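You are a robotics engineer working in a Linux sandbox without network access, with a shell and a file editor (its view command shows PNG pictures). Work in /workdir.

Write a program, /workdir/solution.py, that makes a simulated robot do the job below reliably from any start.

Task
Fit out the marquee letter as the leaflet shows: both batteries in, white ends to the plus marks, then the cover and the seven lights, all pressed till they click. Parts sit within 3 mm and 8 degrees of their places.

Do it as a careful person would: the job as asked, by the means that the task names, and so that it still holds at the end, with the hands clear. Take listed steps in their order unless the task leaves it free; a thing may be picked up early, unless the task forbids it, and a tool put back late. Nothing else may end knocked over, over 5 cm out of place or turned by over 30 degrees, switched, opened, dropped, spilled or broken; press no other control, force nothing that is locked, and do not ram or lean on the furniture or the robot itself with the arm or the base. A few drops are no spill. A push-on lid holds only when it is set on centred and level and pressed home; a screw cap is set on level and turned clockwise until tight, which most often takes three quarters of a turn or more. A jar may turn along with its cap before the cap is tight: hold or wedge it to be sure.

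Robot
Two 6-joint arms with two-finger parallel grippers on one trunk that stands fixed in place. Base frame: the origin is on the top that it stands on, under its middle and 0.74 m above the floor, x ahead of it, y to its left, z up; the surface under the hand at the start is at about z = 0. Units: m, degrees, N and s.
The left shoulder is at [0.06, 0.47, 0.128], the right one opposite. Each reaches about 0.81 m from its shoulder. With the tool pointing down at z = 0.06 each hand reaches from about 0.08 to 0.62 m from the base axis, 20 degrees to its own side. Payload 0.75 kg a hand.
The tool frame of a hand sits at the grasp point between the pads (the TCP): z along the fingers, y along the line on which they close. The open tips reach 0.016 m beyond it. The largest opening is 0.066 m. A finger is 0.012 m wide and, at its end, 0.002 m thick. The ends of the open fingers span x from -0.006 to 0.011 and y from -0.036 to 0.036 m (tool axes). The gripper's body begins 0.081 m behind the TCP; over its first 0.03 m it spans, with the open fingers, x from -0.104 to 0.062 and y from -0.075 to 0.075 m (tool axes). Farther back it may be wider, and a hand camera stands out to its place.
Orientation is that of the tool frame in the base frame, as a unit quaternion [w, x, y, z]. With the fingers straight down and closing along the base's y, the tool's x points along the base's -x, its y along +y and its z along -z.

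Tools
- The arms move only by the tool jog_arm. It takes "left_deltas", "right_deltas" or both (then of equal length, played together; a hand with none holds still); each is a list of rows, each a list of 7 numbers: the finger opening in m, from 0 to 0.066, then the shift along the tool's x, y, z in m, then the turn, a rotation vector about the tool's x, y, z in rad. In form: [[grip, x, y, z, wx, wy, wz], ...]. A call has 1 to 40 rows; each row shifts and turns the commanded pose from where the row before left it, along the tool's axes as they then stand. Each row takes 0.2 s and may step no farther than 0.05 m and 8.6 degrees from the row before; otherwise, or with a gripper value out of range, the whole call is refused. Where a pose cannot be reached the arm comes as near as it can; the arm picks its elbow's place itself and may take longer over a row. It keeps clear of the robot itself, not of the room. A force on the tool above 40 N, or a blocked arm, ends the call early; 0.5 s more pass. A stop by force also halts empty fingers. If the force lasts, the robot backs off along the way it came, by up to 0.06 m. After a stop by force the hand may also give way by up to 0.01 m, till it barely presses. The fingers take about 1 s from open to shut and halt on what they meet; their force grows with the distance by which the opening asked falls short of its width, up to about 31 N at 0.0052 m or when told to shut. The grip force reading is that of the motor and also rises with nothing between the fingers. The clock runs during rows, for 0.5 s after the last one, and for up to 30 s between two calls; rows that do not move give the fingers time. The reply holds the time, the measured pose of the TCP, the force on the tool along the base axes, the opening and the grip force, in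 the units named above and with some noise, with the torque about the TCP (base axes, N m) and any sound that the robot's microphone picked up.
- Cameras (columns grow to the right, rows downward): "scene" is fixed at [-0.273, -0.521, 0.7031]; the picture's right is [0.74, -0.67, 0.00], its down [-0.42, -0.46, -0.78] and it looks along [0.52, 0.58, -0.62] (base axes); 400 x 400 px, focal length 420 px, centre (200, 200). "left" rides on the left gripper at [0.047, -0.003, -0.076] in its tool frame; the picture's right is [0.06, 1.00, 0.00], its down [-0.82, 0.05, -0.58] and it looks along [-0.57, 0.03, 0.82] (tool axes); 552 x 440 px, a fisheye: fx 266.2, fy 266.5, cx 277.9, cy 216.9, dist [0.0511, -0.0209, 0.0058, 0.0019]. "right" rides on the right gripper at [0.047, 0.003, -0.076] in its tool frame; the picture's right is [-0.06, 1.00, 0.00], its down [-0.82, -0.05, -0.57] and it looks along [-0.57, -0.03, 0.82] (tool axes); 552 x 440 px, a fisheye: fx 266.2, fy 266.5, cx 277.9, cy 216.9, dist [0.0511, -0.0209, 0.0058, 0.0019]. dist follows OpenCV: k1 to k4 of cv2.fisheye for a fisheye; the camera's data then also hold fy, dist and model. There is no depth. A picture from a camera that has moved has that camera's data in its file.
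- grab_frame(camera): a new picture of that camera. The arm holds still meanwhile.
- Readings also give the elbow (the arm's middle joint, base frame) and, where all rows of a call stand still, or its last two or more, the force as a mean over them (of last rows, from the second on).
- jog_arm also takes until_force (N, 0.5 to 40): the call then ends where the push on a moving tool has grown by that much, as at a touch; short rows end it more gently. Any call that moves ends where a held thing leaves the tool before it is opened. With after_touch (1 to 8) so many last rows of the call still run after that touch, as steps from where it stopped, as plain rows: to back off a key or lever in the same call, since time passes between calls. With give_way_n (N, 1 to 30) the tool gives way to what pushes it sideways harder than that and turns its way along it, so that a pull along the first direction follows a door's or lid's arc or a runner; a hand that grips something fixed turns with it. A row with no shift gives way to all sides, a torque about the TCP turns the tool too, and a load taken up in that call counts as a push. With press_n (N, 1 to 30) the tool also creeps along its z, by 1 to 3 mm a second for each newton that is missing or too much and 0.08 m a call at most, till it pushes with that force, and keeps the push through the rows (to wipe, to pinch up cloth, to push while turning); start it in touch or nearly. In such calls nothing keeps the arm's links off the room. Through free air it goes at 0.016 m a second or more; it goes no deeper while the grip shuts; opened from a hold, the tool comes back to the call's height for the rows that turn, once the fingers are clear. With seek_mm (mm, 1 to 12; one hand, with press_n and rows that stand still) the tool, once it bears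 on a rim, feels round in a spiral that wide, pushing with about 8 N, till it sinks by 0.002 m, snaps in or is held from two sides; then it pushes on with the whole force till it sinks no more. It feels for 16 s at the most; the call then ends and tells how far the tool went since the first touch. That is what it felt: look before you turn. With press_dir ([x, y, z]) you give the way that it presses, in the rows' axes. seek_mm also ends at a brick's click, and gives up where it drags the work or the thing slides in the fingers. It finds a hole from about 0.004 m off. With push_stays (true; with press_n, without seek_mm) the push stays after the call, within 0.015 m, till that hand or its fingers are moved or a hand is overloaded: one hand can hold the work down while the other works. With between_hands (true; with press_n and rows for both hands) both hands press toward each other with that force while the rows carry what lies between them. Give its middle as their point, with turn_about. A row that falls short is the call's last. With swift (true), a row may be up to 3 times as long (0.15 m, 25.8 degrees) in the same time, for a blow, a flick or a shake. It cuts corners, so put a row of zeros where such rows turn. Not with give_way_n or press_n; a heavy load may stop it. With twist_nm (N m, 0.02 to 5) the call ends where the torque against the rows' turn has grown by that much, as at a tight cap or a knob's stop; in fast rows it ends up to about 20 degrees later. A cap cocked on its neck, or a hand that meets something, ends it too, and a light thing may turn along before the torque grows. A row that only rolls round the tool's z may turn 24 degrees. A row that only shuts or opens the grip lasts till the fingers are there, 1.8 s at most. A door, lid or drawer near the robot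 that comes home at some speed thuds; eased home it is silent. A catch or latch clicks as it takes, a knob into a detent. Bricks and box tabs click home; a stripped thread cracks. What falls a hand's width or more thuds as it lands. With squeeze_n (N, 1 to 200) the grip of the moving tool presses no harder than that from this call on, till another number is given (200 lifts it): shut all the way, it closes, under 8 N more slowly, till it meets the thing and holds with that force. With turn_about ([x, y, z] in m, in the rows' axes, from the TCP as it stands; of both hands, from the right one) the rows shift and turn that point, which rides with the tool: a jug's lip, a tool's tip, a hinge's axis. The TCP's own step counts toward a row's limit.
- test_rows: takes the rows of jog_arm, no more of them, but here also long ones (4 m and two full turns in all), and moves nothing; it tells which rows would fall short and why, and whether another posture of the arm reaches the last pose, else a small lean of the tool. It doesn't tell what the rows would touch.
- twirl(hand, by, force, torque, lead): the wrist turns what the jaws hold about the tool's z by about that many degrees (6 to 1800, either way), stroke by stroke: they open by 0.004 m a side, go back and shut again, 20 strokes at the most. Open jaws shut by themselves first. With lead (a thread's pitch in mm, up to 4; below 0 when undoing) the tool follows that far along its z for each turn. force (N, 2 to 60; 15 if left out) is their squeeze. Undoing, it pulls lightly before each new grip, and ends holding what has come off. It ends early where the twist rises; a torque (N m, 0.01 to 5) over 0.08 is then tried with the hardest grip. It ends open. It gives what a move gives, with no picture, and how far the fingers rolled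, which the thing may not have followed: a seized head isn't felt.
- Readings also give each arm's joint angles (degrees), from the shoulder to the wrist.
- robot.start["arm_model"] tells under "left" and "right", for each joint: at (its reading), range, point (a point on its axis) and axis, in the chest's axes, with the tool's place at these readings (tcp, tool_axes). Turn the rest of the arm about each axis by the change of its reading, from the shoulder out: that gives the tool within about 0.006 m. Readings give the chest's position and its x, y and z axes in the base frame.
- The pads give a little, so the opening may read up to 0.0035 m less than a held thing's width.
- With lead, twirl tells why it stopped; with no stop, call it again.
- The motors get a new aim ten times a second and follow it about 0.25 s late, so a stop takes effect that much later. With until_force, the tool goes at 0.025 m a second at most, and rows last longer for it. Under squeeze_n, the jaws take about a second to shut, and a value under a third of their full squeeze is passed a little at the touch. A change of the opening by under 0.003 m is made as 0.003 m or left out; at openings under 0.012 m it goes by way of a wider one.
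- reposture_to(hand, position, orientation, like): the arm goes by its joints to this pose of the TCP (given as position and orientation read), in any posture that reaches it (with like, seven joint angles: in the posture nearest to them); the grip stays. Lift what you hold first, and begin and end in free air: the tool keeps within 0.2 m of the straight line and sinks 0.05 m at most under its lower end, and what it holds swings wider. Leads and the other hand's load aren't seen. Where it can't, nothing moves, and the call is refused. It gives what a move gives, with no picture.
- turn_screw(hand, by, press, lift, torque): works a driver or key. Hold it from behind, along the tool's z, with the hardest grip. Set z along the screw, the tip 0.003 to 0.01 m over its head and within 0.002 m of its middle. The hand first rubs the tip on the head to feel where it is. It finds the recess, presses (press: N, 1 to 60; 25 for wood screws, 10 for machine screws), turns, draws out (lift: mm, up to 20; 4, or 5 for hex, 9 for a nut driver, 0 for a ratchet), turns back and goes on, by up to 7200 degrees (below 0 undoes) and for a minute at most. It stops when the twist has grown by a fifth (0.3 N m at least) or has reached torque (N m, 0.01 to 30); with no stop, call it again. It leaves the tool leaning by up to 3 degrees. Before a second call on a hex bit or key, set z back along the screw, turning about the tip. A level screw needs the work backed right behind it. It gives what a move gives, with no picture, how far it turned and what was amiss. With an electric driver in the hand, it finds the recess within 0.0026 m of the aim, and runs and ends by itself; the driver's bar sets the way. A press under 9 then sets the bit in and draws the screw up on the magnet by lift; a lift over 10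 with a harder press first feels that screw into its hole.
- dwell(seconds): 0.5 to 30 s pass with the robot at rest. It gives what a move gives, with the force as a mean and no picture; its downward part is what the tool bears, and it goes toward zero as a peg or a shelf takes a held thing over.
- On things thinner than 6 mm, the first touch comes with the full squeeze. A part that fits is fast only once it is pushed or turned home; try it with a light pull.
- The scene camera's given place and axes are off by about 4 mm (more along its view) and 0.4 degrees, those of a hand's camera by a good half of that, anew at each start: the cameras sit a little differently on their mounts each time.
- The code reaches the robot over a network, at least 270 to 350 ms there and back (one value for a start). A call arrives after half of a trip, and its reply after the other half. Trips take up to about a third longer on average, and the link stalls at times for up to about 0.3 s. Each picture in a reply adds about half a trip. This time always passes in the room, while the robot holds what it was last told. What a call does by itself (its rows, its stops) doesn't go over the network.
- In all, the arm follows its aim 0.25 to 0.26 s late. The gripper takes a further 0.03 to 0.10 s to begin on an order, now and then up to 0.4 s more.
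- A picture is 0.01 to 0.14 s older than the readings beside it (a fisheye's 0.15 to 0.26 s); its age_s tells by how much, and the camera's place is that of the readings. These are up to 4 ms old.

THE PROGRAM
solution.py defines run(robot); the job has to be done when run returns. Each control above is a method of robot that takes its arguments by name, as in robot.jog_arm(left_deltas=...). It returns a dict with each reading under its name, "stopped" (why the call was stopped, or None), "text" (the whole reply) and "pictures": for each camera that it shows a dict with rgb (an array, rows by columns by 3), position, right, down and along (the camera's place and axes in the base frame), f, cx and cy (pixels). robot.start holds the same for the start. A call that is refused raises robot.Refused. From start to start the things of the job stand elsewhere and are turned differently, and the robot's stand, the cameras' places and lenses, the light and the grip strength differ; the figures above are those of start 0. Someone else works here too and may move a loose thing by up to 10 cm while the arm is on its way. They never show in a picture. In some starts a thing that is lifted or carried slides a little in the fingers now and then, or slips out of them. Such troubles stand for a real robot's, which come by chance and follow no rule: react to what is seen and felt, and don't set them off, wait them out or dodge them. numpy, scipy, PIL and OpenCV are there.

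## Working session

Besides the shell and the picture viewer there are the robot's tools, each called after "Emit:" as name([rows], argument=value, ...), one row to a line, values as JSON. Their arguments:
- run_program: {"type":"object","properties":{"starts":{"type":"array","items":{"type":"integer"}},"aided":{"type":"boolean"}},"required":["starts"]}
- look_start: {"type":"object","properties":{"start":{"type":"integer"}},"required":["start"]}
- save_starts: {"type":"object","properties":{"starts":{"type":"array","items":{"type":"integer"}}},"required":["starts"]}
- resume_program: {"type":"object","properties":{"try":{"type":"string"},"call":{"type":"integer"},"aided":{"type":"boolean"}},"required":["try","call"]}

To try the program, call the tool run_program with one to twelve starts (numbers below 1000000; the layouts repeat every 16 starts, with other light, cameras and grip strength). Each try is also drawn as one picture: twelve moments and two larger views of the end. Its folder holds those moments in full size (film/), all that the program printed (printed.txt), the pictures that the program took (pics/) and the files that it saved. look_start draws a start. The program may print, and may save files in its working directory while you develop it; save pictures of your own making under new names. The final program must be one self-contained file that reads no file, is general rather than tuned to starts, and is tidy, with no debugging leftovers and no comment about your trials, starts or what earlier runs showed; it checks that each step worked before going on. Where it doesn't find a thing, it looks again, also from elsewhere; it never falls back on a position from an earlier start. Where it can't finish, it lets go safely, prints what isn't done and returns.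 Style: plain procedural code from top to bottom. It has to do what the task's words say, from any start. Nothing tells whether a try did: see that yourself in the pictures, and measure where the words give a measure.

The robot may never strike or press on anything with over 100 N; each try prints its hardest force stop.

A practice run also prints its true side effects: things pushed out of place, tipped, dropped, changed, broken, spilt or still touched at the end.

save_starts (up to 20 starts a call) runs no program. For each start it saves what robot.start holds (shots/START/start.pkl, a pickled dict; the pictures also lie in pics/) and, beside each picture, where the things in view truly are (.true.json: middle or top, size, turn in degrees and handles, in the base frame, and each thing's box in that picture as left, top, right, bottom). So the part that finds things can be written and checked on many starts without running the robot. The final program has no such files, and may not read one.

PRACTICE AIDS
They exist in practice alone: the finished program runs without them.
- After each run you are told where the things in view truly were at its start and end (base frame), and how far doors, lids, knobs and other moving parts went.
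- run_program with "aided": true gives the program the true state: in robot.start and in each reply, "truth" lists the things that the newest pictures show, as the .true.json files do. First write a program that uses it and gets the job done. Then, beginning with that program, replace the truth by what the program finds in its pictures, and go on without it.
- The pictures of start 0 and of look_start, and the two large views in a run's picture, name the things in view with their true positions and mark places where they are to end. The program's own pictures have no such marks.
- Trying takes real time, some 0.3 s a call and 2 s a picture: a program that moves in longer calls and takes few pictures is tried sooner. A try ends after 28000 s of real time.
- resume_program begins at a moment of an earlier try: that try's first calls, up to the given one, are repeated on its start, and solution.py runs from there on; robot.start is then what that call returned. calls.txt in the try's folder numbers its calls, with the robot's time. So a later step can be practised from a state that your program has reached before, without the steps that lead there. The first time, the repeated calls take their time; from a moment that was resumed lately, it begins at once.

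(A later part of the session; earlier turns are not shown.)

View /workdir/v/a.png

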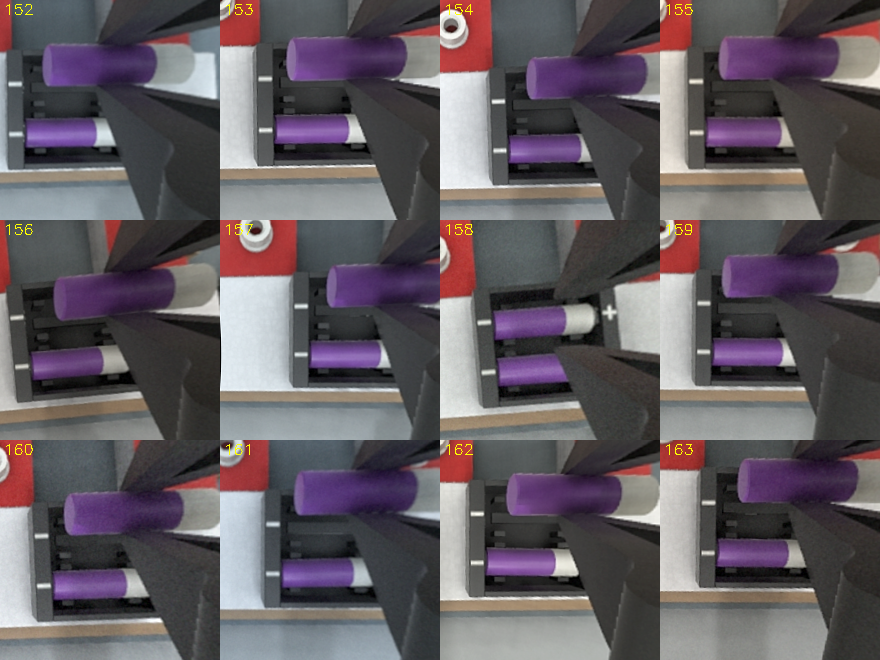

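View /workdir/runs/055_start156/film.png

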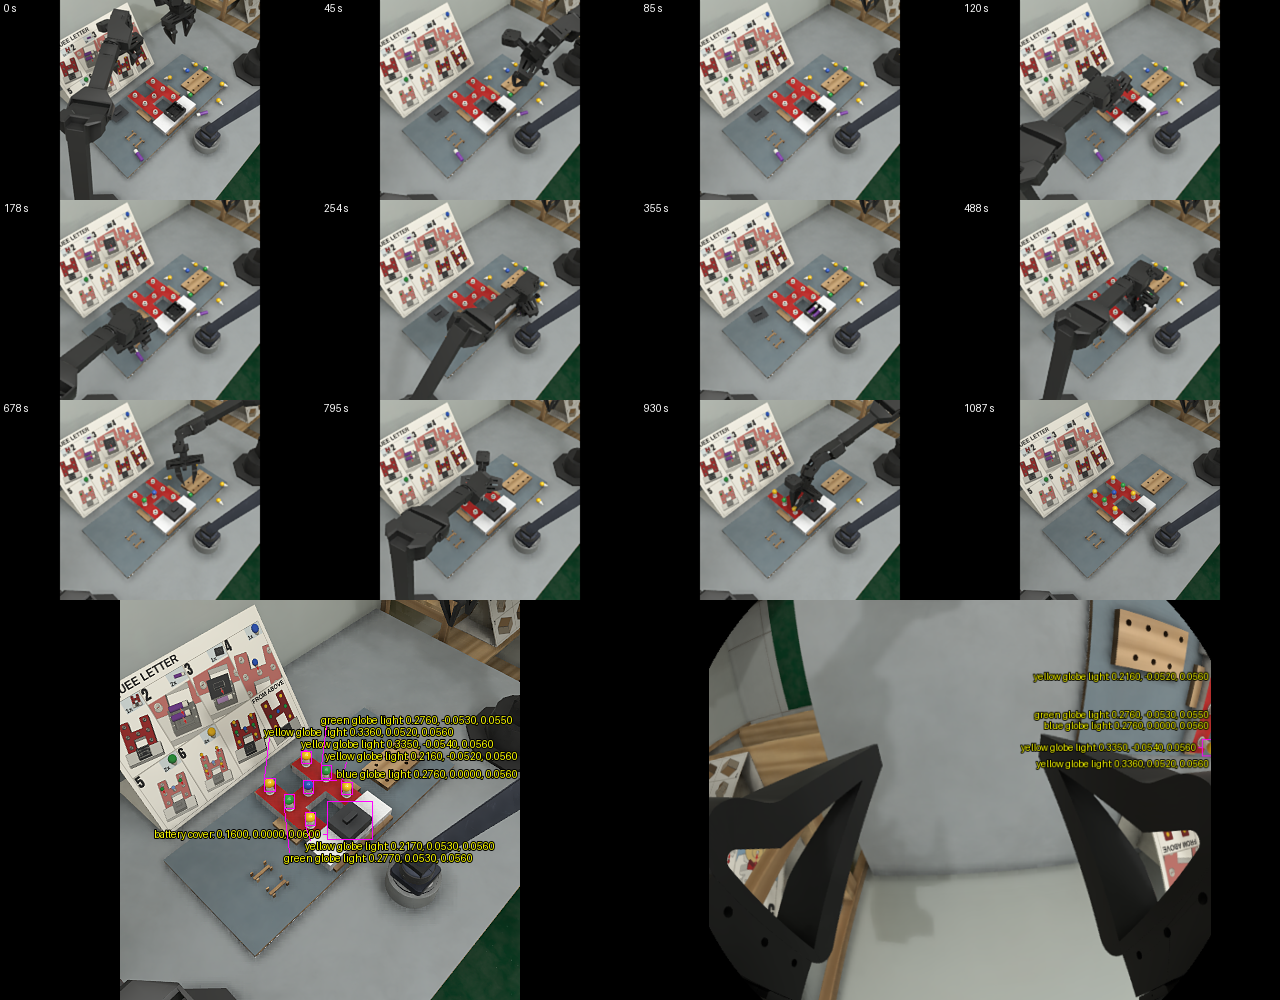

